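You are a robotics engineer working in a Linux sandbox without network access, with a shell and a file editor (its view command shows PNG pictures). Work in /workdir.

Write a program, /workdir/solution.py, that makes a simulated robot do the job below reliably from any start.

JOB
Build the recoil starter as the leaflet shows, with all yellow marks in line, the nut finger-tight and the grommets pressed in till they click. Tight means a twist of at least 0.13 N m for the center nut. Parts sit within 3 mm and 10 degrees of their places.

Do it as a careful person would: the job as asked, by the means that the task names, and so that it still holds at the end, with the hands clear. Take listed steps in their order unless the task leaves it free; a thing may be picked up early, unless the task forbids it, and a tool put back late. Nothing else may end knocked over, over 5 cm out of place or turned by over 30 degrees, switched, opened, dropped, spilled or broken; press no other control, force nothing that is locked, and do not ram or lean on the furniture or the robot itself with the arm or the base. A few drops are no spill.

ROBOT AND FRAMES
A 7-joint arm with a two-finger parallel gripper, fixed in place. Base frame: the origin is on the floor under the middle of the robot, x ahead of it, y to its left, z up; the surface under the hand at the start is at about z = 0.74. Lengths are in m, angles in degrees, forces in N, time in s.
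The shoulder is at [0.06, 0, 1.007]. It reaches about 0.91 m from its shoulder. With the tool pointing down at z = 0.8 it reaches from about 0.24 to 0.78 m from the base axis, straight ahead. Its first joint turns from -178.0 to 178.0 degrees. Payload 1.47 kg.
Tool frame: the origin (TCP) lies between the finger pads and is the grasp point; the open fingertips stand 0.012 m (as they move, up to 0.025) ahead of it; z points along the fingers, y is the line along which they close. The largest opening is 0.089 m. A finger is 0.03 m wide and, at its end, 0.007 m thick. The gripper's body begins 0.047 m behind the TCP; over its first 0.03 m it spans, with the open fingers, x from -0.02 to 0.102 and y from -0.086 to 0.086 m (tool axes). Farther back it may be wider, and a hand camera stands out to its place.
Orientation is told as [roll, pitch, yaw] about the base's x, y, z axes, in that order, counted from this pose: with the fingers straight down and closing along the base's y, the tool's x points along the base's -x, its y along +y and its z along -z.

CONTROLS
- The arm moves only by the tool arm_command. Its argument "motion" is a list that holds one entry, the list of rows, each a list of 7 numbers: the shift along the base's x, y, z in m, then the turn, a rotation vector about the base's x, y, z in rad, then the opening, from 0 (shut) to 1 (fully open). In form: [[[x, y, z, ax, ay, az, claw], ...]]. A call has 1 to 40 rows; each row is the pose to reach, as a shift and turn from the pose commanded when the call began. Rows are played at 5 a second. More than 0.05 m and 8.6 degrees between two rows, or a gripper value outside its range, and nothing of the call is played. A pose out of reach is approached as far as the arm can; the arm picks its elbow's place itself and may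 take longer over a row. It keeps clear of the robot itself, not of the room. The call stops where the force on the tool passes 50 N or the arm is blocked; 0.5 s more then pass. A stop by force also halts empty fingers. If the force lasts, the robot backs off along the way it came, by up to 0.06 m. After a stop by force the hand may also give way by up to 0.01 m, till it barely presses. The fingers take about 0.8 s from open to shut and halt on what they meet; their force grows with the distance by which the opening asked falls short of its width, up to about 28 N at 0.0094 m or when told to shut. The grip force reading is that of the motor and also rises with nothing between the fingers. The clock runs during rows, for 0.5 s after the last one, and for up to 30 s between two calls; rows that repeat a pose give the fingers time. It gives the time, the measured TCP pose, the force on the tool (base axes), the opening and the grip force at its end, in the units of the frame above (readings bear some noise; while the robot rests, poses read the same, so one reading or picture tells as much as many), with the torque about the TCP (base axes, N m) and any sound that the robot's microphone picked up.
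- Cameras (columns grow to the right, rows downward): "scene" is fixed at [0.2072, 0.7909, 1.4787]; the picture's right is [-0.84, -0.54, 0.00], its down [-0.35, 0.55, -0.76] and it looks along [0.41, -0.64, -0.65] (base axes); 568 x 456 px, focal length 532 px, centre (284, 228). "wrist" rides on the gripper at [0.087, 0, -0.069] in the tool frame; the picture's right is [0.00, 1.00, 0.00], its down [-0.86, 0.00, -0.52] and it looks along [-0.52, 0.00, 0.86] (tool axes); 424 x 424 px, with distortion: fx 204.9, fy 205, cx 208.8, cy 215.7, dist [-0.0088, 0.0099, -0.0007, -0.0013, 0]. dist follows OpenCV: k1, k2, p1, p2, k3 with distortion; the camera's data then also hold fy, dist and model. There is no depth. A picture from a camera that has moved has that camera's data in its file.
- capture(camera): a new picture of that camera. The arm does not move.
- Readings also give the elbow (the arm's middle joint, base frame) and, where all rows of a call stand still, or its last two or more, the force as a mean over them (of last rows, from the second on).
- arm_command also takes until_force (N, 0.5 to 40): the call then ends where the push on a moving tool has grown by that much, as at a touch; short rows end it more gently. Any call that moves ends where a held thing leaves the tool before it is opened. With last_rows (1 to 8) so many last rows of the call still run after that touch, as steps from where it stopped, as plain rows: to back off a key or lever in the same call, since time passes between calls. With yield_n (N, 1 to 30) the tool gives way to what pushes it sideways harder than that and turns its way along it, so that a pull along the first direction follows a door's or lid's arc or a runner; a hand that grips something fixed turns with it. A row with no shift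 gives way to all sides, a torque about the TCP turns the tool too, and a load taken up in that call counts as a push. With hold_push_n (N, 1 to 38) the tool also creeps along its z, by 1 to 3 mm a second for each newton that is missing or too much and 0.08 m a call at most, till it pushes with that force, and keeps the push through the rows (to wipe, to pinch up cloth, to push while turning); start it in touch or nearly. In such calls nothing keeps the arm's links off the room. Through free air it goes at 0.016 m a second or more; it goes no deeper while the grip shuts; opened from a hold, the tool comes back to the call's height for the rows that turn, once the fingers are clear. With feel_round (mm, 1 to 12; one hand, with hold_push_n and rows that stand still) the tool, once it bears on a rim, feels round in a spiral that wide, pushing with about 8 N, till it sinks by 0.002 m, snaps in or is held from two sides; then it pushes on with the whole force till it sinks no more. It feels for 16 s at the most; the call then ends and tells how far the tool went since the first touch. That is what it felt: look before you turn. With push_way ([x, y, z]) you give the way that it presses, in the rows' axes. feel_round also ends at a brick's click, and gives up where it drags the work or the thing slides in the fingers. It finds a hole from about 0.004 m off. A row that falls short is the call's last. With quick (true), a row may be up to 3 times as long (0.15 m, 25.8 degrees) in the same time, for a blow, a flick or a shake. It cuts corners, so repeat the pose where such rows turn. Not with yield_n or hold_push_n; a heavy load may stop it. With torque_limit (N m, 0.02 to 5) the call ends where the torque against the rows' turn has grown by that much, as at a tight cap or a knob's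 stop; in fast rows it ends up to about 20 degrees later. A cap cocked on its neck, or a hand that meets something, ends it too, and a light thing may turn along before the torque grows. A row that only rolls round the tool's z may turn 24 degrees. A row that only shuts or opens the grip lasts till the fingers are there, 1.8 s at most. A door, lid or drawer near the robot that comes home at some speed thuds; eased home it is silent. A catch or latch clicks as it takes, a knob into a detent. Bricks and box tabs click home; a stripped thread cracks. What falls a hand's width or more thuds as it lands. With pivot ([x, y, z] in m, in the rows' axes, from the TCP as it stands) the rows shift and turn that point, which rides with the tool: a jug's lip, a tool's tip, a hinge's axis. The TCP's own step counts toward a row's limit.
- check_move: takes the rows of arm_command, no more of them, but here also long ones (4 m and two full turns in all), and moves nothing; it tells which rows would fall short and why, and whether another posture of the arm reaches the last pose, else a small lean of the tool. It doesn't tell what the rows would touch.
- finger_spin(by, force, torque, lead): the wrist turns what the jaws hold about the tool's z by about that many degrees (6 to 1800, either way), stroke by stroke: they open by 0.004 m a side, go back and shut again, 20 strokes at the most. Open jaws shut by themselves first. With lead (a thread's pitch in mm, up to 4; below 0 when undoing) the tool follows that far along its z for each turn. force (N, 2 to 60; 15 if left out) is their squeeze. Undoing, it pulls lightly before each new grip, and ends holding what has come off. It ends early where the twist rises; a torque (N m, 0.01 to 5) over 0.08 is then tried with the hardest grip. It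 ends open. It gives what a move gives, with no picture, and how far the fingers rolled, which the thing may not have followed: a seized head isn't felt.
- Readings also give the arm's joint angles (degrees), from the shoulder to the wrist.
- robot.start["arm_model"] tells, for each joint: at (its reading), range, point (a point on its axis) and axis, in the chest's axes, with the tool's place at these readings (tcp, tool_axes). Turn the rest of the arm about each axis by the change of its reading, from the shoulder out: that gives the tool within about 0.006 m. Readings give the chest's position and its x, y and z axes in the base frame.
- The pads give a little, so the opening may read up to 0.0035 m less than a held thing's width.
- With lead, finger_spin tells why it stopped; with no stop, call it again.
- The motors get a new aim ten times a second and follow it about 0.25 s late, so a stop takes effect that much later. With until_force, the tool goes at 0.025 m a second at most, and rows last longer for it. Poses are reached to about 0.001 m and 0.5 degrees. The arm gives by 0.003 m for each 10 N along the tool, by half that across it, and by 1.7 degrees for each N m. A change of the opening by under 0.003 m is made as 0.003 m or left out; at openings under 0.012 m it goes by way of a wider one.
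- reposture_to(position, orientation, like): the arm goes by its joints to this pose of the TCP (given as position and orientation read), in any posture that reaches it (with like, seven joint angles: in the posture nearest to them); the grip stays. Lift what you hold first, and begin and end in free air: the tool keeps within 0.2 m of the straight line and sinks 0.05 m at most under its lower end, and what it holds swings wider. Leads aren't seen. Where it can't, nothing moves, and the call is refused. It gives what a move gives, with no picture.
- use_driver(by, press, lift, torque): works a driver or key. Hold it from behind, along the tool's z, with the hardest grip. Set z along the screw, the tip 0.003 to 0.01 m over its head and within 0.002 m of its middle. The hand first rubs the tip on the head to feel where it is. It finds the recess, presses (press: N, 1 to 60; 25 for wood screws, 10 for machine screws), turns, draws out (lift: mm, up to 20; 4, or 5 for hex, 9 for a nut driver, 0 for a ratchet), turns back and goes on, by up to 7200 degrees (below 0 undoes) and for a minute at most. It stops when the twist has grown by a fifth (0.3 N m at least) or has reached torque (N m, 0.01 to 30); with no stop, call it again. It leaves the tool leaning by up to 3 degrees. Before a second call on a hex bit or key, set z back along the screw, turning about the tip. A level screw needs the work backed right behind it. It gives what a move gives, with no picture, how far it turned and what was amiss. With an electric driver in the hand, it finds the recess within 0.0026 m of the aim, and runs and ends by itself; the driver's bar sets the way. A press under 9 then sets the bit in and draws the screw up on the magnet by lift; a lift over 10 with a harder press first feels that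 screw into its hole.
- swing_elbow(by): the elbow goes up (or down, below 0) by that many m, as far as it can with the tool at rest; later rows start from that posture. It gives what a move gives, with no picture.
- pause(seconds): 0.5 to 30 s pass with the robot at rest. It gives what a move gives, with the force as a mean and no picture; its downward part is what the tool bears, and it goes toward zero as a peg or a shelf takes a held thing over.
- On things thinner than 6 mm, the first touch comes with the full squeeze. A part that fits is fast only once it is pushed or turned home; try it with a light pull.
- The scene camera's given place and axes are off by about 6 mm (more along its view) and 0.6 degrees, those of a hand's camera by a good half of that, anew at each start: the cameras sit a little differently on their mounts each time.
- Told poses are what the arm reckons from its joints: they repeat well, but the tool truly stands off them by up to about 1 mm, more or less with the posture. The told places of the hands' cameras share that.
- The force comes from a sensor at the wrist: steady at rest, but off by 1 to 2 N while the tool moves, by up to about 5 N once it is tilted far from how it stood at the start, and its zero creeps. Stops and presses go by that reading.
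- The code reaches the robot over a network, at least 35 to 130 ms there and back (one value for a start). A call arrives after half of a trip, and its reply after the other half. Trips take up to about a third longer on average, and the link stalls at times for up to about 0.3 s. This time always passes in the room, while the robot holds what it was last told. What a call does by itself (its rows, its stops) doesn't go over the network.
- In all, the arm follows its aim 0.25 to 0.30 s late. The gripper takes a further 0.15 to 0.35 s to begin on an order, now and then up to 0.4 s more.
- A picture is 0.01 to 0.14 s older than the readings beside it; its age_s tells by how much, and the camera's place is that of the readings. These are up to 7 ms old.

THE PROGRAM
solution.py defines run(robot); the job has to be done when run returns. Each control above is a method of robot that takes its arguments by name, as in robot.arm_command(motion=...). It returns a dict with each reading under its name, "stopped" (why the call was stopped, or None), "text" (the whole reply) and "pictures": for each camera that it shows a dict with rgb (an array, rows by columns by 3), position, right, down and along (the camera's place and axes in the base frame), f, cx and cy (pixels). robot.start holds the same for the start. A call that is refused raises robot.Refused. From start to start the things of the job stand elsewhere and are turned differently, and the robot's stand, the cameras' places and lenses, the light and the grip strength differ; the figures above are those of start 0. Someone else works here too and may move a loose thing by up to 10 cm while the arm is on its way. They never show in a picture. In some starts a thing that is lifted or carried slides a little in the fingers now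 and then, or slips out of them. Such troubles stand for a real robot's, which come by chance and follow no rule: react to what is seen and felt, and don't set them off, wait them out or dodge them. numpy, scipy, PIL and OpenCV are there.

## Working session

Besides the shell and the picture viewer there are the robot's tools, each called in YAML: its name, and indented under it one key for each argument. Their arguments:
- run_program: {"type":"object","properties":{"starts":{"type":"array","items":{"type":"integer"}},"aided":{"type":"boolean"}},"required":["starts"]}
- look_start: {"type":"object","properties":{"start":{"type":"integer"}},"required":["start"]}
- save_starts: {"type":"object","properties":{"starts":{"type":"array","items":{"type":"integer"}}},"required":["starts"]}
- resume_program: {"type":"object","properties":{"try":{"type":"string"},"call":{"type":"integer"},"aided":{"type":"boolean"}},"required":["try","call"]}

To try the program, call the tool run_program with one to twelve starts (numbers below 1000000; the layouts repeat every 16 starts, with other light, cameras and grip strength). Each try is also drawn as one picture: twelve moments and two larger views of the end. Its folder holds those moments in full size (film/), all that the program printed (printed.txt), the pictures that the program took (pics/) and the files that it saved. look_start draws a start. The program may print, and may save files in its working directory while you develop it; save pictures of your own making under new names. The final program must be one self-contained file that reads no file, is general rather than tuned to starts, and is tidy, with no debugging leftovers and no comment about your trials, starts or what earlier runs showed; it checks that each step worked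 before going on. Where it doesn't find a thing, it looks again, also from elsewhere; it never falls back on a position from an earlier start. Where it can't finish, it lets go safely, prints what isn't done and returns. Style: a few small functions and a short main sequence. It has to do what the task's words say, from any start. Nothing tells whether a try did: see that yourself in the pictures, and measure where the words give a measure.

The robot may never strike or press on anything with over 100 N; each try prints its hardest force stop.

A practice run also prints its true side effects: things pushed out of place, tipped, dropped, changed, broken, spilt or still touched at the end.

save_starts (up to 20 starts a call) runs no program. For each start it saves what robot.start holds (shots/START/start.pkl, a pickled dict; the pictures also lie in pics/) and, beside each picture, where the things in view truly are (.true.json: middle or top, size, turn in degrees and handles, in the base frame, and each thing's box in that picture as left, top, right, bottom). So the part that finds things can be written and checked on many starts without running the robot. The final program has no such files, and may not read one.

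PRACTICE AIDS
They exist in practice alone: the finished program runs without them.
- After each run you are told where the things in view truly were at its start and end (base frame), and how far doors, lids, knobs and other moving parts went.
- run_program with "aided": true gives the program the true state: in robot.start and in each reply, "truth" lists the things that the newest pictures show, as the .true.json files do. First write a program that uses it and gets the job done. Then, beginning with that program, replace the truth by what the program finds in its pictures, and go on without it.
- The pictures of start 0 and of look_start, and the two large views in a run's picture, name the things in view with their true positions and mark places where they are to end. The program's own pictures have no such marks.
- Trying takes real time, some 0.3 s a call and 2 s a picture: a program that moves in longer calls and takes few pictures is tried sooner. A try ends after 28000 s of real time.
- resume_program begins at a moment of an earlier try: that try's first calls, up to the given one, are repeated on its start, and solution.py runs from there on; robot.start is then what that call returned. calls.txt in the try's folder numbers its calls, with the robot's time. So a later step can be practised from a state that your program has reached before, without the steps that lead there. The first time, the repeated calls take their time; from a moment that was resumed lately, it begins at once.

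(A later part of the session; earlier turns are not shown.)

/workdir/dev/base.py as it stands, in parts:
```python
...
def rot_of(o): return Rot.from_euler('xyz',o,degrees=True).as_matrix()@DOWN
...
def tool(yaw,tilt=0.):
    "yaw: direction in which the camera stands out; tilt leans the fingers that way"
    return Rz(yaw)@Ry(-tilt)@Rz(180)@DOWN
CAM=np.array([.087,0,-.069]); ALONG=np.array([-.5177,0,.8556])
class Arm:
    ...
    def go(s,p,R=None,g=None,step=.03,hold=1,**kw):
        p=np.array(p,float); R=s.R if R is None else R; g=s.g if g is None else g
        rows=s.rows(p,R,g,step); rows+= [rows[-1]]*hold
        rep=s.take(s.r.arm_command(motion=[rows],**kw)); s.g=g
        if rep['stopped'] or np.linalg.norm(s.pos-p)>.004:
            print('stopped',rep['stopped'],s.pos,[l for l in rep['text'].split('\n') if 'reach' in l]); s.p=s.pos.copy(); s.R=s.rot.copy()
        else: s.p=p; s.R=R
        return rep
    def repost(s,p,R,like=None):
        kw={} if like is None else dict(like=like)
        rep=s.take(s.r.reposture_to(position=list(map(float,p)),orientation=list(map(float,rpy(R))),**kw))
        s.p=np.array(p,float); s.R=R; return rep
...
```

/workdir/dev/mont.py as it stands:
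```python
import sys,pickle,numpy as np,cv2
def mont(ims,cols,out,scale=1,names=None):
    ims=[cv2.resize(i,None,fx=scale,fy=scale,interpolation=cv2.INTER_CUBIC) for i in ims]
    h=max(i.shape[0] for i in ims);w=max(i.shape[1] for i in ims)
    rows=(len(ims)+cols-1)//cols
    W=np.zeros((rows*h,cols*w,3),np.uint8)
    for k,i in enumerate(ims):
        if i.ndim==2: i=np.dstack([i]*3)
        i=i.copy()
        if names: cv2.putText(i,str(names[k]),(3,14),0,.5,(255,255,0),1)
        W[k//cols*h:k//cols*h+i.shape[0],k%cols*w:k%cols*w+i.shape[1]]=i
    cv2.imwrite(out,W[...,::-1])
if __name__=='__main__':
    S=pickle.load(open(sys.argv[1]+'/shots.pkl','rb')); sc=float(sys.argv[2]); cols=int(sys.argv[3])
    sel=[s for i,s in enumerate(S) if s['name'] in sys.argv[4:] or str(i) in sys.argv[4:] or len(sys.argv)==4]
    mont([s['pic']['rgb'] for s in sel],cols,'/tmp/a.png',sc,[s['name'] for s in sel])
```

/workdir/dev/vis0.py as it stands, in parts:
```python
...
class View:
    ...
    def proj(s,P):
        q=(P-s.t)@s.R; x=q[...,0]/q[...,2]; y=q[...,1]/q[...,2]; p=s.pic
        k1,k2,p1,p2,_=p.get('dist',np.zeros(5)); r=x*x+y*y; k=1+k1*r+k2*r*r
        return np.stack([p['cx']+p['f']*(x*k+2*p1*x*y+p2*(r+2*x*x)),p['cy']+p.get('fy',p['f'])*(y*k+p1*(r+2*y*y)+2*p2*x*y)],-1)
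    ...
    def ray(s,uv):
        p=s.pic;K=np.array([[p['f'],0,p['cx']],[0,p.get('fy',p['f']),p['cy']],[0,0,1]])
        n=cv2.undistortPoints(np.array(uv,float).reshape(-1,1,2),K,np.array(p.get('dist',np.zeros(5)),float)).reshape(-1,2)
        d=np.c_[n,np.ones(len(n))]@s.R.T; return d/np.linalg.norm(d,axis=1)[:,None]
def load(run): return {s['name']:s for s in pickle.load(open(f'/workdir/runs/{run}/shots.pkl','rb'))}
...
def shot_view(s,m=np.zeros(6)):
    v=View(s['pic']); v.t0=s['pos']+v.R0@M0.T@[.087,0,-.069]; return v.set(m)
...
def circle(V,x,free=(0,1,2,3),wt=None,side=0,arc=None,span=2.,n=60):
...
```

View /tmp/a.png

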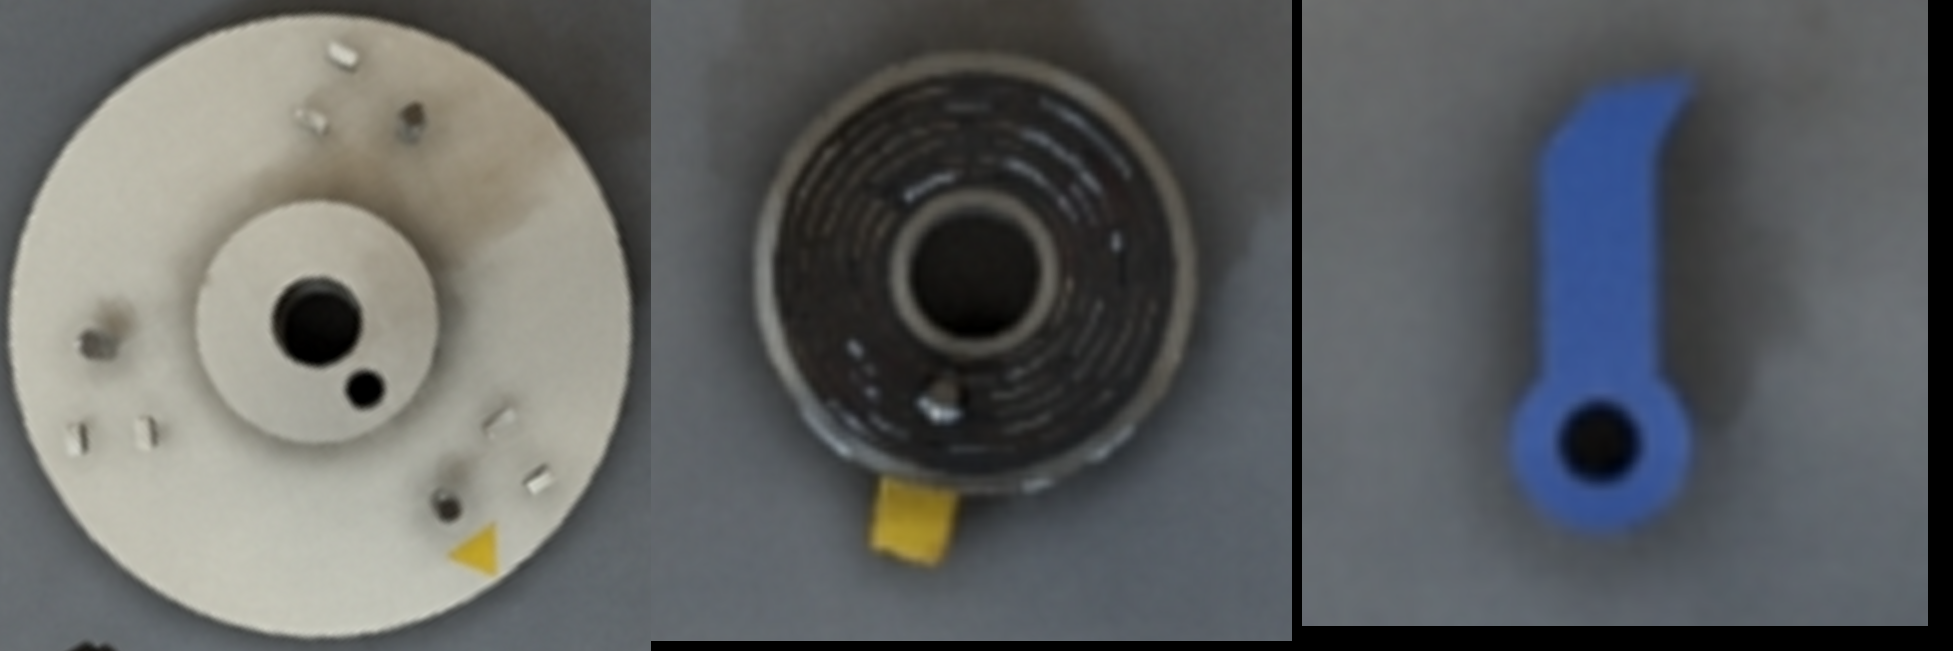

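```bash
cd /workdir; cat dev/base.py > solution.py; cat >> solution.py <<'EOF'
M0=np.array([[0,-.8556,-.5177],[1,0,0],[0,-.5177,.8556]])
def run(robot):
    a=Arm(robot)
    a.repost([.5,.1,1.0],tool(10,0),like=[10,-10,0,100,0,80,0])
    def show(tag,rep):
        d=(np.array(rep['position'])-a.p)*1000; w=np.degrees(Rot.from_matrix(rot_of(rep['orientation'])@a.R.T).as_rotvec())
        print(tag,d.round(1),w.round(1),rep['time_s'],rep['ft_force'])
    def cam():
        p=robot.capture(camera='wrist')['pictures']['wrist']; R=np.column_stack([p['right'],p['down'],p['along']])@M0.T
        print('   cam',((p['position']-R@CAM-a.p)*1000).round(1),np.degrees(Rot.from_matrix(R@a.R.T).as_rotvec()).round(2))
    show('go',a.go([.64,.2,.9],tool(15,0))); cam()
    for i in range(3): show('pause',robot.pause(seconds=.5))
    cam(); show('pause',robot.pause(seconds=3)); cam()
    for d in ([.0003,0,0],[.0003,0,0],[0,.0003,0],[0,.0003,0],[-.0005,-.0005,0],[0,0,-.002],[0,0,-.002],[0,0,-.005],[0,0,-.005],[0,0,-.01],[0,0,-.01],[0,0,0],[0,0,0]):
        show(str(d),a.go(a.p+d))
    cam()
    show('hold',a.go(a.p,hold=10)); cam()
    show('yaw',a.go(a.p,tool(-80,0))); cam(); show('pause',robot.pause(seconds=1)); cam()
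    print(a.rep['joint angles'])
    r=robot.swing_elbow(by=.2); show('elbow',r); print(r['joint angles'],r['text'].split('\n')[-1])
    show('go',a.go(a.p+[0,0,.01]));print(a.rep['joint angles'])
    show('go',a.go([.5,0,.87],tool(0,0),step=.05)); cam(); show('pause',robot.pause(seconds=1)); cam()
    show('go',a.go([.5,0,.85],step=.002)); cam(); show('pause',robot.pause(seconds=1)); cam()
EOF
```

```text
(no output)
```

run_program:
  starts: [1]
  aided: true

```text
start 1: the program ran to its end; ended at 45 s after 39 calls; force stops 0; side effects: none; picture: runs/005_start1/film.png
truly, at the start (base frame, m): spring cassette middle [0.712, 0.004, 0.75], turned -106.0 degrees; rope pulley middle [0.673, 0.443, 0.752], turned -87.0 degrees; starter pawl middle [0.616, 0.02, 0.745], turned -78.0 degrees; starter pawl middle [0.619, -0.045, 0.745], turned -111.0 degrees; starter pawl middle [0.629, -0.113, 0.745], turned -77.0 degrees; friction spring middle [0.555, 0.5, 0.752], turned -90.0 degrees; pawl retainer middle [0.765, -0.128, 0.745], turned -86.0 degrees; copper washer middle [0.555, 0.445, 0.757], turned -90.0 degrees; center nut middle [0.555, 0.39, 0.754], turned -85.0 degrees; mounting grommet middle [0.535, 0.005, 0.755], turned -90.0 degrees; mounting grommet middle [0.535, -0.045, 0.755], turned -90.0 degrees; mounting grommet middle [0.535, -0.095, 0.755], turned -90.0 degrees
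truly, at the end (base frame, m): spring cassette middle [0.712, 0.004, 0.75], turned -106.0 degrees; rope pulley middle [0.673, 0.443, 0.752], turned -87.0 degrees; starter pawl middle [0.616, 0.02, 0.745], turned -78.0 degrees; starter pawl middle [0.619, -0.045, 0.745], turned -111.0 degrees; starter pawl middle [0.629, -0.113, 0.745], turned -77.0 degrees; friction spring middle [0.555, 0.5, 0.752], turned -90.0 degrees; pawl retainer middle [0.765, -0.128, 0.745], turned -86.0 degrees; copper washer middle [0.555, 0.445, 0.757], turned -90.0 degrees; center nut middle [0.555, 0.39, 0.754], turned -85.0 degrees; mounting grommet middle [0.535, 0.005, 0.755], turned -90.0 degrees; mounting grommet middle [0.535, -0.045, 0.755], turned -90.0 degrees; mounting grommet middle [0.535, -0.095, 0.755], turned -90.0 degrees
go [-0.2  0.  -0.5] [ 0.2  0.1 -0. ] 5.4 [0.3, 0.1, 0.1]
   cam [0.4 0.9 0.2] [ 0.12  0.1  -0.06]
pause [ 0.  -0.2  0. ] [ 0.2  0.1 -0.1] 6.5 [0.4, 0.3, 0.4]
pause [ 0.  -0.2  0. ] [ 0.2  0.1 -0.1] 7.6 [0.4, 0.2, 0.4]
pause [ 0.  -0.2  0. ] [ 0.2  0.1 -0.1] 8.7 [0.4, 0.3, 0.2]
   cam [0.3 0.7 0.3] [ 0.12  0.08 -0.07]
pause [ 0.  -0.2  0. ] [ 0.2  0.1 -0.1] 12.3 [0.4, 0.2, 0.4]
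   cam [0.2 0.7 0.2] [ 0.12  0.08 -0.07]
[0.0003, 0, 0] [-0.3 -0.2  0. ] [0.2 0.1 0. ] 13.4 [0.4, 0.2, 0.5]
[0.0003, 0, 0] [-0.6 -0.2  0. ] [ 0.2  0.1 -0.1] 14.4 [0.4, 0.1, 0.5]
[0, 0.0003, 0] [0.1 0.4 0. ] [0.2 0.1 0. ] 15.4 [0.3, 0.3, 0.5]
[0, 0.0003, 0] [0.1 0.  0. ] [ 0.2  0.1 -0.1] 16.4 [0.3, 0.1, 0.7]
[-0.0005, -0.0005, 0] [-0.3 -0.3  0.1] [ 0.2  0.1 -0.1] 17.4 [0.2, 0.3, 0.4]
[0, 0, -0.002] [-0.1  0.  -0.1] [ 0.2  0.1 -0.1] 18.4 [0.3, 0.2, 0.5]
[0, 0, -0.002] [ 0.  -0.4 -0.1] [ 0.2  0.1 -0.1] 19.4 [0.2, 0.0, 0.5]
[0, 0, -0.005] [ 0.4  0.  -0.1] [ 0.2  0.1 -0.1] 20.4 [0.3, 0.0, 0.6]
[0, 0, -0.005] [ 0.  -0.1 -0.3] [ 0.2  0.1 -0.1] 21.4 [0.1, 0.1, 0.4]
[0, 0, -0.01] [0.5 0.1 0.6] [ 0.2  0.1 -0.1] 22.4 [-0.2, 0.3, 0.3]
[0, 0, -0.01] [ 0.1 -0.5  0.1] [ 0.2  0.1 -0.1] 23.4 [0.4, 0.2, 0.3]
[0, 0, 0] [ 0.  -0.4  0.2] [ 0.2  0.1 -0.1] 24.4 [0.3, 0.3, 0.4]
[0, 0, 0] [ 0.  -0.4  0.2] [ 0.2  0.1 -0.1] 25.4 [0.4, 0.4, 0.4]
   cam [-0.   0.3  0.5] [ 0.14  0.08 -0.06]
hold [ 0.  -0.4  0.2] [ 0.2  0.1 -0.1] 28.3 [0.4, 0.3, 0.2]
   cam [-0.   0.3  0.5] [ 0.14  0.08 -0.06]
yaw [ 0.3 -0.1  0.1] [ 0.2 -0.1  0.1] 31.5 [0.2, 0.1, 0.4]
   cam [0.7 1.2 0. ] [ 0.09 -0.01  0.07]
pause [0.2 0.  0.1] [ 0.2 -0.1  0.1] 33.2 [0.1, 0.0, 0.3]
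   cam [0.7 1.2 0. ] [ 0.09 -0.01  0.13]
[28.2, 33.7, -11.9, 87.9, 7.9, 59.1, 94.2]
elbow [0.2 0.  0.1] [ 0.2 -0.1  0.1] 34.2 [0.2, 0.0, 0.2]
[28.2, 33.7, -11.8, 87.9, 7.8, 59.1, 94.1] chest axes: [[1.0, 0.0, 0.0], [0.0, 1.0, 0.0], [0.0, 0.0, 1.0]]
go [0.1 0.  0.1] [ 0.2 -0.1  0.2] 35.2 [0.2, 0.4, 0.3]
[28.3, 33.0, -11.9, 87.3, 7.7, 60.4, 94.2]
go [-0.4  0.2 -0.6] [ 0.2 -0.2  0. ] 38.2 [0.3, 0.2, 0.5]
   cam [-0.3  1.1 -0.4] [ 0.08 -0.14 -0.01]
pause [-0.3  0.4 -0.6] [ 0.2 -0.1  0. ] 39.9 [0.4, 0.3, 0.4]
   cam [-0.2  1.4 -0.4] [ 0.07 -0.12 -0.05]
go [0.2 0.1 0.2] [ 0.1 -0.1  0. ] 43.0 [0.5, 0.3, 0.5]
   cam [0.3 1.2 0.3] [ 0.05 -0.11 -0.05]
pause [0.2 0.1 0.3] [ 0.2 -0.1  0. ] 44.6 [0.5, 0.1, 0.6]
   cam [0.4 1.1 0.4] [ 0.05 -0.12 -0.05]
```

```bash
cd /workdir; head -12 runs/005*/printed.txt
```

```text
go [-0.2  0.  -0.5] [ 0.2  0.1 -0. ] 5.4 [0.3, 0.1, 0.1]
   cam [0.4 0.9 0.2] [ 0.12  0.1  -0.06]
pause [ 0.  -0.2  0. ] [ 0.2  0.1 -0.1] 6.5 [0.4, 0.3, 0.4]
pause [ 0.  -0.2  0. ] [ 0.2  0.1 -0.1] 7.6 [0.4, 0.2, 0.4]
pause [ 0.  -0.2  0. ] [ 0.2  0.1 -0.1] 8.7 [0.4, 0.3, 0.2]
   cam [0.3 0.7 0.3] [ 0.12  0.08 -0.07]
pause [ 0.  -0.2  0. ] [ 0.2  0.1 -0.1] 12.3 [0.4, 0.2, 0.4]
   cam [0.2 0.7 0.2] [ 0.12  0.08 -0.07]
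[0.0003, 0, 0] [-0.3 -0.2  0. ] [0.2 0.1 0. ] 13.4 [0.4, 0.2, 0.5]
[0.0003, 0, 0] [-0.6 -0.2  0. ] [ 0.2  0.1 -0.1] 14.4 [0.4, 0.1, 0.5]
[0, 0.0003, 0] [0.1 0.4 0. ] [0.2 0.1 0. ] 15.4 [0.3, 0.3, 0.5]
[0, 0.0003, 0] [0.1 0.  0. ] [ 0.2  0.1 -0.1] 16.4 [0.3, 0.1, 0.7]
```

```bash
cd /workdir; cat > /tmp/t2.py <<'EOF'
import sys;sys.path.insert(0,'dev')
from vis0 import *; from mont import mont
S=load('004_start0'); m=np.array([-1.29, 2.47, -0.03, -3.61, 5.18, -9.5])/1000
G=lambda p,ids=range(5):[shot_view(S[f'{p}{i}'],m) for i in ids]
def over(v,c,half,curves,k=9):
    uv=v.proj(np.array(c)); x0,y0=np.round(uv-half).astype(int)
    im=cv2.resize(v.rgb[y0:y0+2*half,x0:x0+2*half],None,fx=k,fy=k,interpolation=cv2.INTER_CUBIC); im=np.clip(im*1.3,0,255).astype(np.uint8)
    for P in curves:
        for q in (v.proj(P)-[x0,y0]+.5)*k: cv2.circle(im,(int(q[0]),int(q[1])),1,(0,255,0),-1)
    return im
def C(c,r,z,n=24): a=np.linspace(0,2*np.pi,n,endpoint=False); return np.c_[c[0]+r*np.cos(a),c[1]+r*np.sin(a),np.full(n,z)]
yaw=np.arctan2(447.08-456.15,708.17-720.98); print(np.degrees(yaw))
pc=np.array([.721,.4561]); ims=[]
e=lambda a:np.array([np.cos(a),np.sin(a)])
for i in (2,3,4):
    v=G('pul',[i])[0]; a=yaw-2*np.pi/3; p=pc+.044*e(a); t=e(a+np.pi/2)
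    cur=[C(p,.0025,.7538,10),C(p,.0025,.7628,10)]+[C(p+.0184*t+s*.0071*e(a),.0001,z,1) for s in (1,-1) for z in (.7538,.7578)]
    ims.append(over(v,[*(p+.008*t),.757],24,cur))
v=G('pul',[2])[0]; p=pc+.044*e(yaw); ims.append(over(v,[*p,.757],24,[C(p,.0025,.7538,10),C(p,.0025,.7628,10)]))
cc=[.7403,.0055]
for i in (0,2): ims.append(over(G('cas',[i])[0],[*cc,.75],54,[C(cc,.028,.752),C(cc,.028,.7403),C(cc,.0084,.752,12)],4))
gc=[.5356,-.045]
for i in (0,2): ims.append(over(G('gro',[i])[0],[*gc,.758],24,[C(gc,.0095,.763),C(gc,.0095,.7545)]))
nc=[.555,.3905]
for i in (0,2): ims.append(over(G('nut',[i])[0],[*nc,.755],24,[C(nc,.0098,.760,6),C(nc,.0098,.748,6)]))
sc=[.557,.5009]
ims.append(over(G('spr',[0])[0],[*sc,.755],24,[C(sc,.011,.757),C(sc,.011,.748)]))
ims.append(over(G('was',[0])[0],[.555,.4454,.755],24,[C([.555,.4454],.011,.758)]))
mont(ims,4,'/tmp/a.png')
EOF
python3 /tmp/t2.py
```

```text
-144.6999570217556
```

View /tmp/a.png

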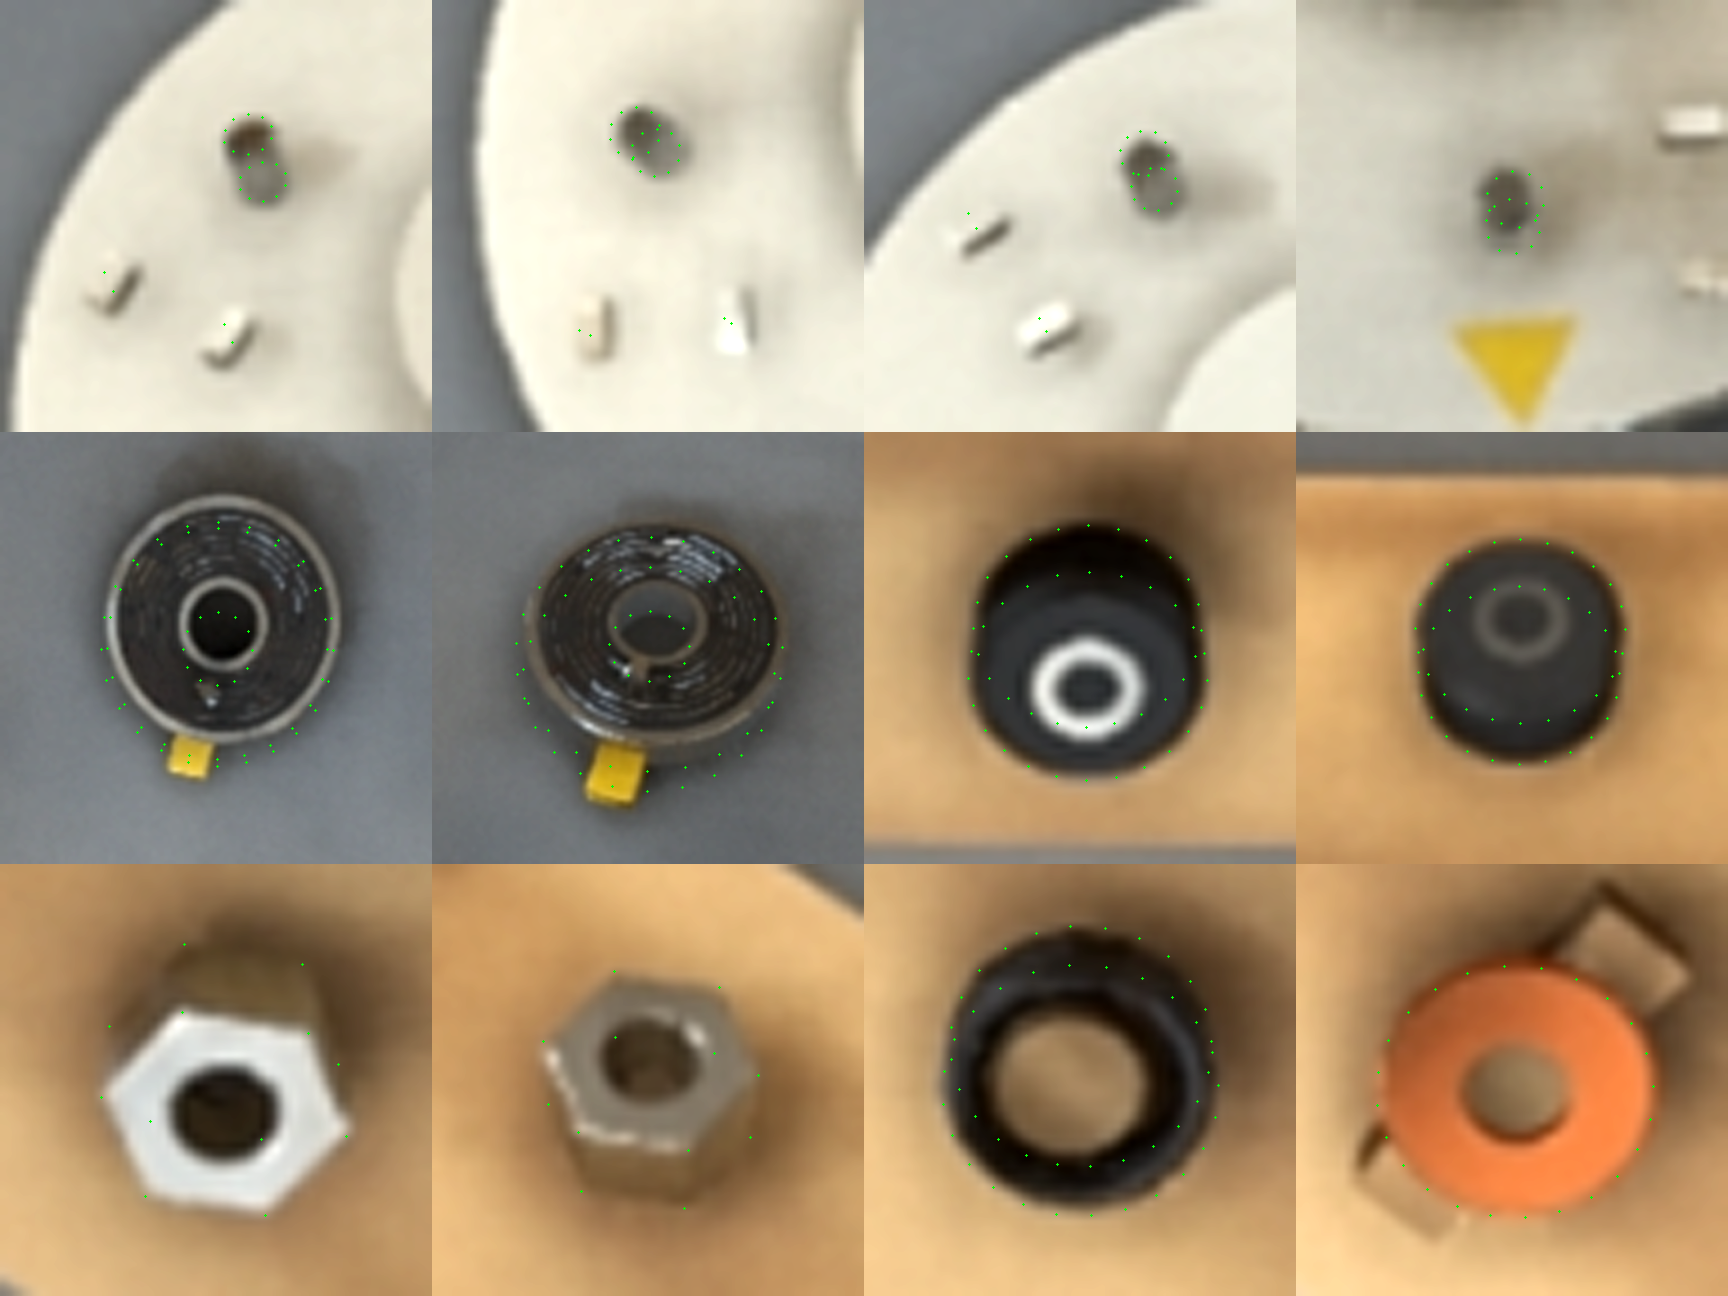

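```bash
cd /workdir; cat > /tmp/t2.py <<'EOF'
import sys;sys.path.insert(0,'dev')
from vis0 import *; from mont import mont
S=load('004_start0'); m=np.array([-1.29, 2.47, -0.03, -3.61, 5.18, -9.5])/1000
G=lambda p,ids=range(5):[shot_view(S[f'{p}{i}'],m) for i in ids]
C=G('cas',[0,1,3,4])
print('cas out',circle(C,[.7447,.0045,.752,.028],wt=[.3,.3,.3],n=200,span=1))
print('cas ring in',circle(C,[.7447,.0045,.752,.0257],wt=[-.3,-.3,-.3],n=200,span=1))
print('cas bore',circle(C,[.7447,.0045,.752,.0084],wt=[-.3,-.3,-.3],span=1))
print('cas bore out',circle(C,[.7447,.0045,.752,.0105],wt=[.3,.3,.3],span=1))
def tri(obs):
    A=np.zeros((3,3));b=np.zeros(3)
    for v,uv in obs:
        d=v.ray([uv])[0];Q=np.eye(3)-np.outer(d,d);A+=Q;b+=Q@v.t
    return np.linalg.solve(A,b)
def yel(v,c,r):
    uv=v.proj(np.array(c));im=v.img;Y,X=np.mgrid[:424,:424]
    w=np.clip(np.minimum(im[...,0],im[...,1])-im[...,2]-50,0,20)*(np.hypot(X-uv[0],Y-uv[1])<r); return [(w*X).sum()/w.sum(),(w*Y).sum()/w.sum()]
print('tab',tri([(v,yel(v,[.713,-.003,.748],14)) for v in G('cas')]))
print('arrow',tri([(v,yel(v,[.675,.423,.754],12)) for v in G('pul')]))
H=G('h',[1,3,4,5,6,7,9,10,11]);
for y in (.192,.208): print('lug',tri([(v,yel(v,[.605,y,.756],7)) for v in H]))
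ims=[]
for g in (1,.55,.2):
    s=S[f'g{g}'];v=shot_view(s,m);im=cv2.resize(np.clip(v.rgb*1.8,0,255).astype(np.uint8),None,fx=1.5,fy=1.5);R=v.R0@M0.T
    w=s['width']/2;tip=np.interp(s['width'],[0,.018,.026,.035,.049,.062,.076,.089],[.0252,.0252,.0251,.0246,.023,.0206,.0171,.0124])
    for sg in (1,-1):
        P=np.array([[x,sg*(w+y),tip-z] for x in (-.015,.015) for y,z in ((0,0),(.007,0),(0,.03),(.012,.03),(.03,.045))])
        for q in v.proj(P@R.T+s['pos'])*1.5+.25: cv2.circle(im,(int(q[0]),int(q[1])),2,(0,255,0),-1)
    ims.append(im[300:])
mont(ims,3,'/tmp/a.png')
EOF
python3 /tmp/t2.py
```

```text
cas out ([746.05, 4.27, 751.92, 27.91], 0.2, 753)
cas ring in ([746.07, 4.28, 752.64, 25.41], 0.13, 798)
cas bore ([746.05, 4.31, 752.77, 8.42], 0.15, 240)
cas bore out ([746.03, 4.34, 752.66, 10.53], 0.13, 240)
tab [nan nan nan]
arrow [0.67530477 0.42403232 0.75365623]
lug [0.60581922 0.19204189 0.75591151]
lug [nan nan nan]/tmp/t2.py:17: RuntimeWarning: invalid value encountered in scalar divide
  w=np.clip(np.minimum(im[...,0],im[...,1])-im[...,2]-50,0,20)*(np.hypot(X-uv[0],Y-uv[1])<r); return [(w*X).sum()/w.sum(),(w*Y).sum()/w.sum()]
```

View /tmp/a.png

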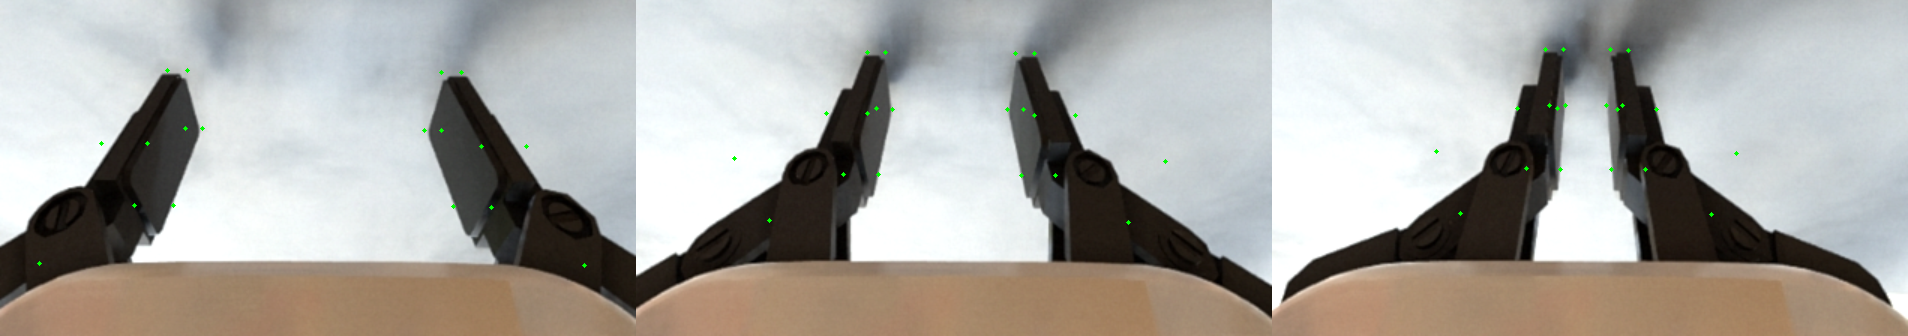

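```bash
cd /workdir; cat > dev/p1_geom.py <<'EOF'
"""Build the recoil starter, guided by the wrist camera and the force sensor."""
from dataclasses import dataclass

import cv2
import numpy as np
from scipy.optimize import least_squares
from scipy.spatial.transform import Rotation

MM = 0.001
UP = np.array([0.0, 0.0, 1.0])


class Trouble(Exception):
    """A step that could not be done."""


# ---------------------------------------------------------------- frames

def turn(axis, degrees):
    return Rotation.from_euler(axis, degrees, degrees=True).as_matrix()


def frame(position, rotation=np.eye(3)):
    pose = np.eye(4)
    pose[:3, :3], pose[:3, 3] = rotation, position
    return pose


def level(position, yaw=0.0):
    return frame(position, turn("z", yaw))


def raised(pose, height):
    return frame(height * UP) @ pose


def nudged(pose, step):
    """The pose shifted by step[:3] and turned about its own origin by step[3:]."""
    return frame(pose[:3, 3] + step[:3], Rotation.from_rotvec(step[3:]).as_matrix() @ pose[:3, :3])


def step_between(a, b):
    return np.r_[b[:3, 3] - a[:3, 3], Rotation.from_matrix(b[:3, :3] @ a[:3, :3].T).as_rotvec()]


def apply(pose, points):
    return points @ pose[:3, :3].T + pose[:3, 3]


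def yaw_of(pose):
    return np.degrees(np.arctan2(pose[1, 0], pose[0, 0]))


def tilt_of(pose):
    return np.degrees(np.arccos(np.clip(pose[2, 2], -1, 1)))


def wrap(degrees):
    return (degrees + 180) % 360 - 180


def gap(a, b):
    """Level distance between two poses."""
    return np.linalg.norm(a[:2, 3] - b[:2, 3])


EOF
cat > dev/p2_shapes.py <<'EOF'
# ---------------------------------------------------------------- shapes of the parts
# A shape is a table of edge points: position (3), outward normal (3), the side from which the
# edge shows, and the tone by which its inside differs from its outside. Sizes are given in mm,
# from the foot of a part's bore, with x toward its mark.

ALWAYS, FAR, NEAR = 0, 1, -1
ANY, LIGHT, DARK = (0, 0, 0), (0.6, 0.6, 0.6), (-0.6, -0.6, -0.6)
YELLOW, BLUE, SLOT = (0.4, 0.4, -0.8), (-0.7, 0, 0.7), (-1, 0, 0)


def edge(points, normals, z, tone, side):
    n = len(points)
    return np.c_[points * MM, np.full(n, z * MM), normals, np.zeros(n), np.full(n, side), np.tile(tone, (n, 1))]


def ring(radius, z, tone=ANY, side=ALWAYS, at=(0, 0), arc=(0, 360)):
    count = int(np.clip(radius * 4, 20, 90) * (arc[1] - arc[0]) / 360)
    angles = np.radians(np.linspace(*arc, count, endpoint=False))
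    normals = np.c_[np.cos(angles), np.sin(angles)]
    return edge(at + radius * normals, normals, z, tone, side)


def path(corners, z, tone=ANY, side=ALWAYS, pitch=1.2):
    """Straight edges that run counterclockwise round the inside."""
    pieces = []
    for a, b in zip(np.array(corners[:-1], float), np.array(corners[1:], float)):
        length = np.linalg.norm(b - a)
        count = max(1, int((length - 1.5) / pitch))
        along = (b - a) / length
        points = (a + b) / 2 + np.outer(np.arange(count) - (count - 1) / 2, along) * pitch
        pieces.append(edge(points, np.tile([along[1], -along[0]], (count, 1)), z, tone, side))
    return np.vstack(pieces)


def spun(shape, angles):
    return np.vstack([np.c_[shape[:, :3] @ turn("z", a).T, shape[:, 3:6] @ turn("z", a).T, shape[:, 6:]]
                      for a in angles])


def pawl_outline(z, side):
    body = [(5.7, -4.6), (23.3, -4.6), (29.4, -7.8), (28.2, -0.3), (23.1, 4.6), (5.7, 4.6)]
    return np.vstack([ring(7.3, z, BLUE, side, arc=(48, 320)), path(body, z, BLUE, side)])


FLOOR, RIM, COLLAR_TOP, STUD_TOP = 11 * MM, 24.8 * MM, 45 * MM, 62 * MM
EAR_RADIUS, PIN_RADIUS = 92.4 * MM, 44 * MM
EAR_ANGLES, PIN_ANGLES = (60, 180, 300), (0, 120, 240)
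SLOTS = spun(path([(47.3, -1.1), (68.2, -1.1), (68.2, 1.1), (47.3, 1.1), (47.3, -1.1)], 0, SLOT, pitch=6),
             range(6, 360, 12))
EAR_HOLES = spun(ring(5.1, 24.8, at=(92.4, 0)), EAR_ANGLES)
HOUSING = np.vstack([SLOTS, EAR_HOLES, ring(75, 24.8, side=NEAR)])
HEXAGON = [(9.8 * np.cos(a), 9.8 * np.sin(a)) for a in np.radians(range(0, 361, 60))]


@dataclass
class Part:
    name: str
    shape: np.ndarray
    height: float       # of its top face
    width: float        # where it is held
    tips: float         # height of the fingertips over its foot when it is held
    period: float = 0   # turn after which it looks the same; 0 for round parts


CASSETTE = Part("spring cassette", np.vstack([
    ring(28, 11.7, side=FAR), ring(25.4, 12.3, DARK), ring(10.5, 12.3, LIGHT), ring(8.4, 12.3),
    path([(29, -5), (37, -5), (37, 5), (29, 5)], 8, YELLOW, pitch=0.6)]), 12.3 * MM, 56 * MM, 2.5 * MM, 360)
PULLEY = Part("rope pulley", np.vstack([
    ring(62.6, 13.4, LIGHT), ring(22.7, 24.3), ring(8.4, 24.4, DARK), ring(3.6, 24.4, DARK, at=(15.7, 0)),
    path([(53, -5.4), (61.8, 0), (53, 5.4), (53, -5.4)], 13.4, YELLOW, pitch=0.8)]), 24.4 * MM, 45.4 * MM, 15.2 * MM, 360)
PAWL = Part("starter pawl", np.vstack([
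    pawl_outline(10.1, FAR), pawl_outline(0, NEAR), ring(3.15, 10.1, DARK)]), 10.1 * MM, 14.6 * MM, 4.5 * MM, 360)
SPRING = Part("friction spring", np.vstack([
    ring(10.9, 8, DARK, FAR), ring(10.9, 0.8, DARK, NEAR), ring(8.3, 8, LIGHT, NEAR), ring(8.3, 0.8, LIGHT, FAR)]),
    9 * MM, 22 * MM, 1.5 * MM)
RETAINER = Part("pawl retainer", np.vstack([
    ring(43.9, 1.2), ring(14.5, 9.8), ring(4.3, 9.8, DARK)]), 10 * MM, 29 * MM, 3 * MM)
WASHER = Part("copper washer", np.vstack([
    ring(11, 1.5, side=FAR), ring(11, 0, side=NEAR), ring(4.3, 1.5)]), 1.6 * MM, 22 * MM, -1.5 * MM)
NUT = Part("center nut", np.vstack([path(HEXAGON, 11.5), ring(4.3, 11.5, DARK)]), 12 * MM, 17 * MM, 3 * MM, 60)
GROMMET = Part("mounting grommet", np.vstack([
    ring(9.45, 16.7, DARK, FAR), ring(9.45, 8.2, DARK, NEAR), ring(4.3, 18.4, LIGHT), ring(2.55, 18.4, DARK)]),
    18.4 * MM, 19 * MM, 10 * MM)


EOF
cat > dev/p3_view.py <<'EOF'
# ---------------------------------------------------------------- pictures

CAMERA = frame([0.087, 0, -0.069], turn("y", -31.18) @ turn("z", 90))


def reach_of_tips(width):
    """How far the fingertips stand ahead of the TCP at this opening."""
    return np.interp(width / MM, [18, 26, 35, 49, 62, 76, 89], [25.2, 25.1, 24.6, 23, 20.6, 17.1, 12.4]) * MM


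class View:
    """A picture with the place that it was taken from."""

    def __init__(self, picture, width=None):
        self.image = picture["rgb"].astype(np.float32)
        self.focal = np.array([picture["f"], picture.get("fy", picture["f"])])
        self.centre = np.array([picture["cx"], picture["cy"]])
        self.dist = picture.get("dist", np.zeros(5))
        axes = np.column_stack([picture["right"], picture["down"], picture["along"]])
        self.told = frame(picture["position"], Rotation.from_matrix(axes).as_matrix())
        self.camera, self.tool, self.width = self.told, self.told @ np.linalg.inv(CAMERA), width
        self.clear = np.zeros(self.image.shape[:2], np.uint8)
        self.clear[3:-3, 3:-3] = 1

    def mount(self, mount, bias):
        """Take the camera's true place on the hand into account, and blank out the gripper."""
        self.tool = frame(-bias) @ self.told @ np.linalg.inv(CAMERA)
        self.camera = self.tool @ mount
        self.clear[3:-3, 3:-3] = 1
        pad = [(-0.7, -0.5), (8, -0.5), (-0.7, 40), (12, 30)]
        linkage = [(0, 35), (12, 28), (45, 45), (0, 55), (70, 62)]
        for outline in (pad, linkage):
            for side in (1, -1):
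                corners = [(x, side * (self.width / 2 + y * MM), reach_of_tips(self.width) - z * MM)
                           for x in (-0.0155, 0.0155) for y, z in outline]
                pixels = self.project(apply(self.tool, np.array(corners)))
                cv2.fillConvexPoly(self.clear, cv2.convexHull(np.rint(pixels).astype(np.int32)), 0)
        self.clear[int(self.project(apply(self.tool, np.array([0.045, 0, -0.04])))[1]):] = 0
        return self

    def project(self, points, camera=None):
        camera = self.camera if camera is None else camera
        q = (points - camera[:3, 3]) @ camera[:3, :3]
        depth = np.maximum(q[..., 2], 1e-3)
        x, y = q[..., 0] / depth, q[..., 1] / depth
        k1, k2, p1, p2 = self.dist[:4]
        r = x * x + y * y
        k = 1 + k1 * r + k2 * r * r
        bent = [x * k + 2 * p1 * x * y + p2 * (r + 2 * x * x), y * k + p1 * (r + 2 * y * y) + 2 * p2 * x * y]
        return self.centre + self.focal * np.stack(bent, -1)

    def sample(self, pixels, image=None, mode=cv2.INTER_CUBIC):
        pixels = np.atleast_2d(pixels).astype(np.float32)
        pixels = pixels[None] if pixels.ndim == 2 else pixels
        return cv2.remap(self.image if image is None else image, pixels, None, mode)

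    def sees(self, pixels):
        return self.sample(pixels, self.clear, cv2.INTER_NEAREST).reshape(pixels.shape[:-1]) > 0


def shown_edges(shape, pose, view):
    """The shape's edge points that the view shows, with their pixels and their normals there."""
    points, normals = apply(pose, shape[:, :3]), shape[:, 3:6] @ pose[:3, :3].T
    away = np.sum((points - view.camera[:3, 3]) * normals, axis=1)
    pixels = view.project(points)
    along = view.project(points + 0.1 * MM * np.cross(pose[:3, 2], normals)) - pixels
    across = np.c_[-along[:, 1], along[:, 0]] / np.linalg.norm(along, axis=1, keepdims=True)
    keep = (shape[:, 6] * away >= 0) & view.sees(pixels) & view.sees(pixels + across) & view.sees(pixels - across)
    return shape[keep], pixels[keep], across[keep]


def trace(shape, pose, view, span):
    """Find each shown edge point in the picture, within span pixels of where it should be."""
    shape, pixels, across = shown_edges(shape, pose, view)
    if len(shape) == 0:
        return shape[:, :3], pixels, across, np.zeros(0)
    offsets = np.arange(-span - 0.75, span + 0.76, 0.25)
    lines = pixels[:, None] + offsets[:, None] * across[:, None]
    sideways = 0.6 * across[:, None, ::-1] * [1, -1]
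    profiles = sum(view.sample(lines + k * sideways) for k in (-1, 0, 1)) / 3
    drops, offsets = profiles[:, :-4] - profiles[:, 4:], offsets[2:-2]
    tones = shape[:, None, 7:]
    strength = np.where(tones.any(axis=2), np.sum(drops * tones, axis=2), np.linalg.norm(drops, axis=2))
    before, middle, after = strength[:, :-2], strength[:, 1:-1], strength[:, 2:]
    peaks = middle * (middle > before) * (middle >= after) * np.exp(-(offsets[1:-1] / span) ** 2)
    best = (np.arange(len(shape)), peaks.argmax(axis=1))
    a, b, c = before[best], middle[best], after[best]
    found = offsets[1:-1][best[1]] + 0.125 * (a - c) / np.minimum(a - 2 * b + c, -1e-6)
    weight = np.clip((b - 3) / 12, 0, 1) * (peaks[best] > 0)
    return shape[:, :3], pixels + np.clip(found, -span, span)[:, None] * across, across, weight


def misses(traced, pose, view, camera=None):
    points, pixels, across, _ = traced
    return np.sum((view.project(apply(pose, points), camera) - pixels) * across, axis=1)


def fit(shape, pose, views, free=(0, 1, 5), spans=(3, 2, 1.5, 1.5)):
    """Move the pose, in its free directions, till the shape's edges lie on those in the pictures.
    Returns the pose and the share of the edge points that agree with it."""
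    unit = np.eye(6)[list(free)] * np.r_[[MM] * 3, [np.radians(2)] * 3]
    for span in spans:
        traces = [trace(shape, pose, view, span) for view in views]
        weight = np.concatenate([t[3] for t in traces])
        if np.count_nonzero(weight) < 12:
            return pose, 0.0

        def errors(x):
            moved = nudged(pose, x @ unit)
            return np.concatenate([misses(t, moved, v) for t, v in zip(traces, views)])

        x = np.zeros(len(unit))
        miss = errors(x)
        slope = np.column_stack([(errors(0.01 * e) - miss) / 0.01 for e in np.eye(len(unit))])
        for _ in range(8):
            trust = weight / (1 + ((miss + slope @ x) / (0.2 * span)) ** 2)
            x = np.linalg.solve(slope.T * trust @ slope + 0.02 * np.eye(len(x)), -slope.T * trust @ miss)
        pose = nudged(pose, x @ unit)
    return pose, float(np.mean(weight * (np.abs(miss + slope @ x) < 0.6)))


def match(shape, pose, view, radius, yaws=(0,)):
    """The pose near the given one, and with one of the added yaws, whose edges suit the picture best."""
    smooth = cv2.GaussianBlur(view.image, (0, 0), 0.8)
    slopes = [cv2.Sobel(smooth, cv2.CV_32F, *d, scale=-0.125) for d in ((1, 0), (0, 1))]
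    pitch = np.linalg.norm(view.camera[:3, 3] - pose[:3, 3]) / view.focal[0]
    steps = np.arange(-np.ceil(radius / pitch), np.ceil(radius / pitch) + 0.5) * pitch
    shifts = np.array([(x, y, 0) for x in steps for y in steps])
    best, found = -1.0, pose
    for yaw in yaws:
        turned = pose @ level([0, 0, 0], yaw)
        shown, _, across = shown_edges(shape, turned, view)
        if len(shown) < 12:
            continue
        pixels = view.project(apply(turned, shown[:, :3]) + shifts[:, None])
        drops = sum(view.sample(pixels, s, cv2.INTER_LINEAR) * across[:, k, None] for k, s in enumerate(slopes))
        tones = shown[:, 7:]
        strength = np.where(tones.any(axis=1), np.sum(drops * tones, axis=2), np.linalg.norm(drops, axis=2))
        scores = np.mean(np.tanh(strength / 15), axis=1)
        if scores.max() > best:
            best, found = scores.max(), frame(shifts[scores.argmax()]) @ turned
    return found


EOF
cat > dev/common.py <<'EOF'
import pickle,glob,sys
for f in sorted(glob.glob('/workdir/dev/p[0-9]_*.py')): exec(compile(open(f).read(),f,'exec'))
sys.path.insert(0,'/workdir/dev')
from mont import mont
def overlay(v,shape,pose,half=40,k=6,gain=1.3):
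    c=v.project(pose[:3,3]); x0,y0=np.round(c-half).astype(int)
    im=cv2.getRectSubPix(v.image*np.where(v.clear,1,.6)[...,None].astype(np.float32),(2*half,2*half),(x0+half-.5,y0+half-.5))
    im=np.clip(cv2.resize(im,None,fx=k,fy=k,interpolation=cv2.INTER_CUBIC)*gain,0,255).astype(np.uint8)
    if shape is not None:
        t=trace(shape,pose,v,1.5); ok=(t[3]>.3)&(abs(misses(t,pose,v))<.6)
        for q,o in zip((v.project(apply(pose,t[0]))-[x0,y0]+.5)*k,ok): cv2.circle(im,(int(q[0]),int(q[1])),1,(0,255,0) if o else (255,0,255),-1)
    return im
def ps(T): return f'{(T[:3,3]*1000).round(2).tolist()} yaw {yaw_of(T):.1f} tilt {tilt_of(T):.1f}'
EOF
cat > /tmp/t3.py <<'EOF'
exec(open('/workdir/dev/common.py').read())
S={s['name']:s for s in pickle.load(open('/workdir/runs/004_start0/shots.pkl','rb'))}
m=np.array([-1.35, 2.34, 0.32, -2.21, 5.24, -9.11])/1000
mount=CAMERA@frame(m[:3],Rotation.from_rotvec(m[3:]).as_matrix()); bias=np.array([-.1,1.0,0])*MM
V=lambda n:View(S[n]['pic'],S[n]['width']).mount(mount,bias)
print(CAMERA.round(3))
ims=[]
for part,p,c in [(CASSETTE,'cas',[.746,.004,.7403]),(PULLEY,'pul',[.721,.456,.7403]),(PAWL,'paw',[.598,.045,.7403]),(SPRING,'spr',[.557,.5,.7483]),(RETAINER,'ret',[.826,-.107,.7403]),(WASHER,'was',[.555,.445,.7563]),(NUT,'nut',[.555,.39,.7483]),(GROMMET,'gro',[.535,-.045,.7463])]:
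    Vs=[V(p+str(i)) for i in range(5)]
    T=match(part.shape,level(c),Vs[1],.003,np.arange(0,max(part.period,1),3))
    T,q=fit(part.shape,T,Vs,(0,1,2,5)); print(p,ps(T),round(q,2))
    print('    ',[((fit(part.shape,T,[v])[0]-T)[:2,3]*1000).round(2).tolist() for v in Vs],[round(fit(part.shape,T,[v])[1],2) for v in Vs])
    h={'cas':60,'pul':96,'ret':80}.get(p,48 if p=='paw' else 24)
    ims.append(overlay(Vs[0],part.shape,T,h,240//h))
for n in ('h1','h4'):
    v=V(n);T,q=fit(HOUSING,level([.64,.2,.751],180),[v],(0,1,2,5));print(ps(T),q); ims.append(overlay(v,HOUSING,T,240,1))
mont(ims,4,'/tmp/a.png')
EOF
python3 /tmp/t3.py
```

```text
[[ 0.    -0.856 -0.518  0.087]
 [ 1.     0.     0.     0.   ]
 [ 0.    -0.518  0.856 -0.069]
 [ 0.     0.     0.     1.   ]]
cas [746.27, 4.18, 739.74] yaw 165.9 tilt 0.0 0.86
     [[-0.02, -0.14], [0.08, 0.2], [0.12, -0.1], [0.04, 0.1], [-0.25, -0.33]] [0.98, 0.92, 0.7, 0.93, 0.89]
pul [721.15, 456.32, 740.09] yaw -144.9 tilt 0.0 0.96
     [[0.01, -0.11], [-0.05, -0.03], [-0.07, -0.05], [0.2, 0.01], [-0.11, 0.41]] [1.0, 1.0, 0.96, 0.97, 0.97]
paw [598.65, 45.0, 740.37] yaw 0.5 tilt 0.0 0.83
     [[-0.23, 0.05], [0.11, 0.18], [0.02, -0.02], [-0.23, -0.02], [0.07, -0.36]] [0.79, 1.0, 0.93, 0.75, 0.79]
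spr [557.35, 501.04, 747.94] yaw 0.2 tilt 0.0 0.74
     [[-0.06, 0.08], [-0.03, 0.09], [0.2, 0.08], [-0.05, -0.04], [0.04, -0.16]] [0.61, 0.71, 0.79, 0.83, 0.79]
ret [826.71, -106.98, 740.24] yaw -2.1 tilt 0.0 0.78
     [[-0.06, 0.02], [0.0, 0.0], [-0.27, 0.24], [0.44, 0.24], [-0.1, -0.66]] [0.9, 0.91, 0.88, 0.88, 0.86]
was [555.09, 445.55, 755.85] yaw 0.5 tilt 0.0 0.74
     [[-0.24, 0.07], [-0.06, 0.02], [-0.05, -0.08], [0.26, -0.2], [0.49, 0.36]] [0.8, 0.69, 0.85, 0.81, 0.85]
nut [555.27, 390.42, 748.19] yaw 0.9 tilt 0.0 0.96
     [[0.07, -0.04], [-0.11, 0.16], [-0.05, 0.09], [0.21, -0.13], [-0.09, -0.05]] [1.0, 1.0, 0.92, 0.91, 1.0]
gro [535.72, -44.91, 746.3] yaw 0.1 tilt 0.0 0.99
     [[0.0, 0.14], [0.09, 0.1], [0.07, -0.16], [-0.04, -0.14], [-0.13, -0.04]] [1.0, 1.0, 1.0, 1.0, 1.0]
[640.74, 200.23, 750.83] yaw -179.9 tilt 0.0 0.9903735464818879
[640.52, 200.02, 750.56] yaw -180.0 tilt 0.0 0.911631020036324
```

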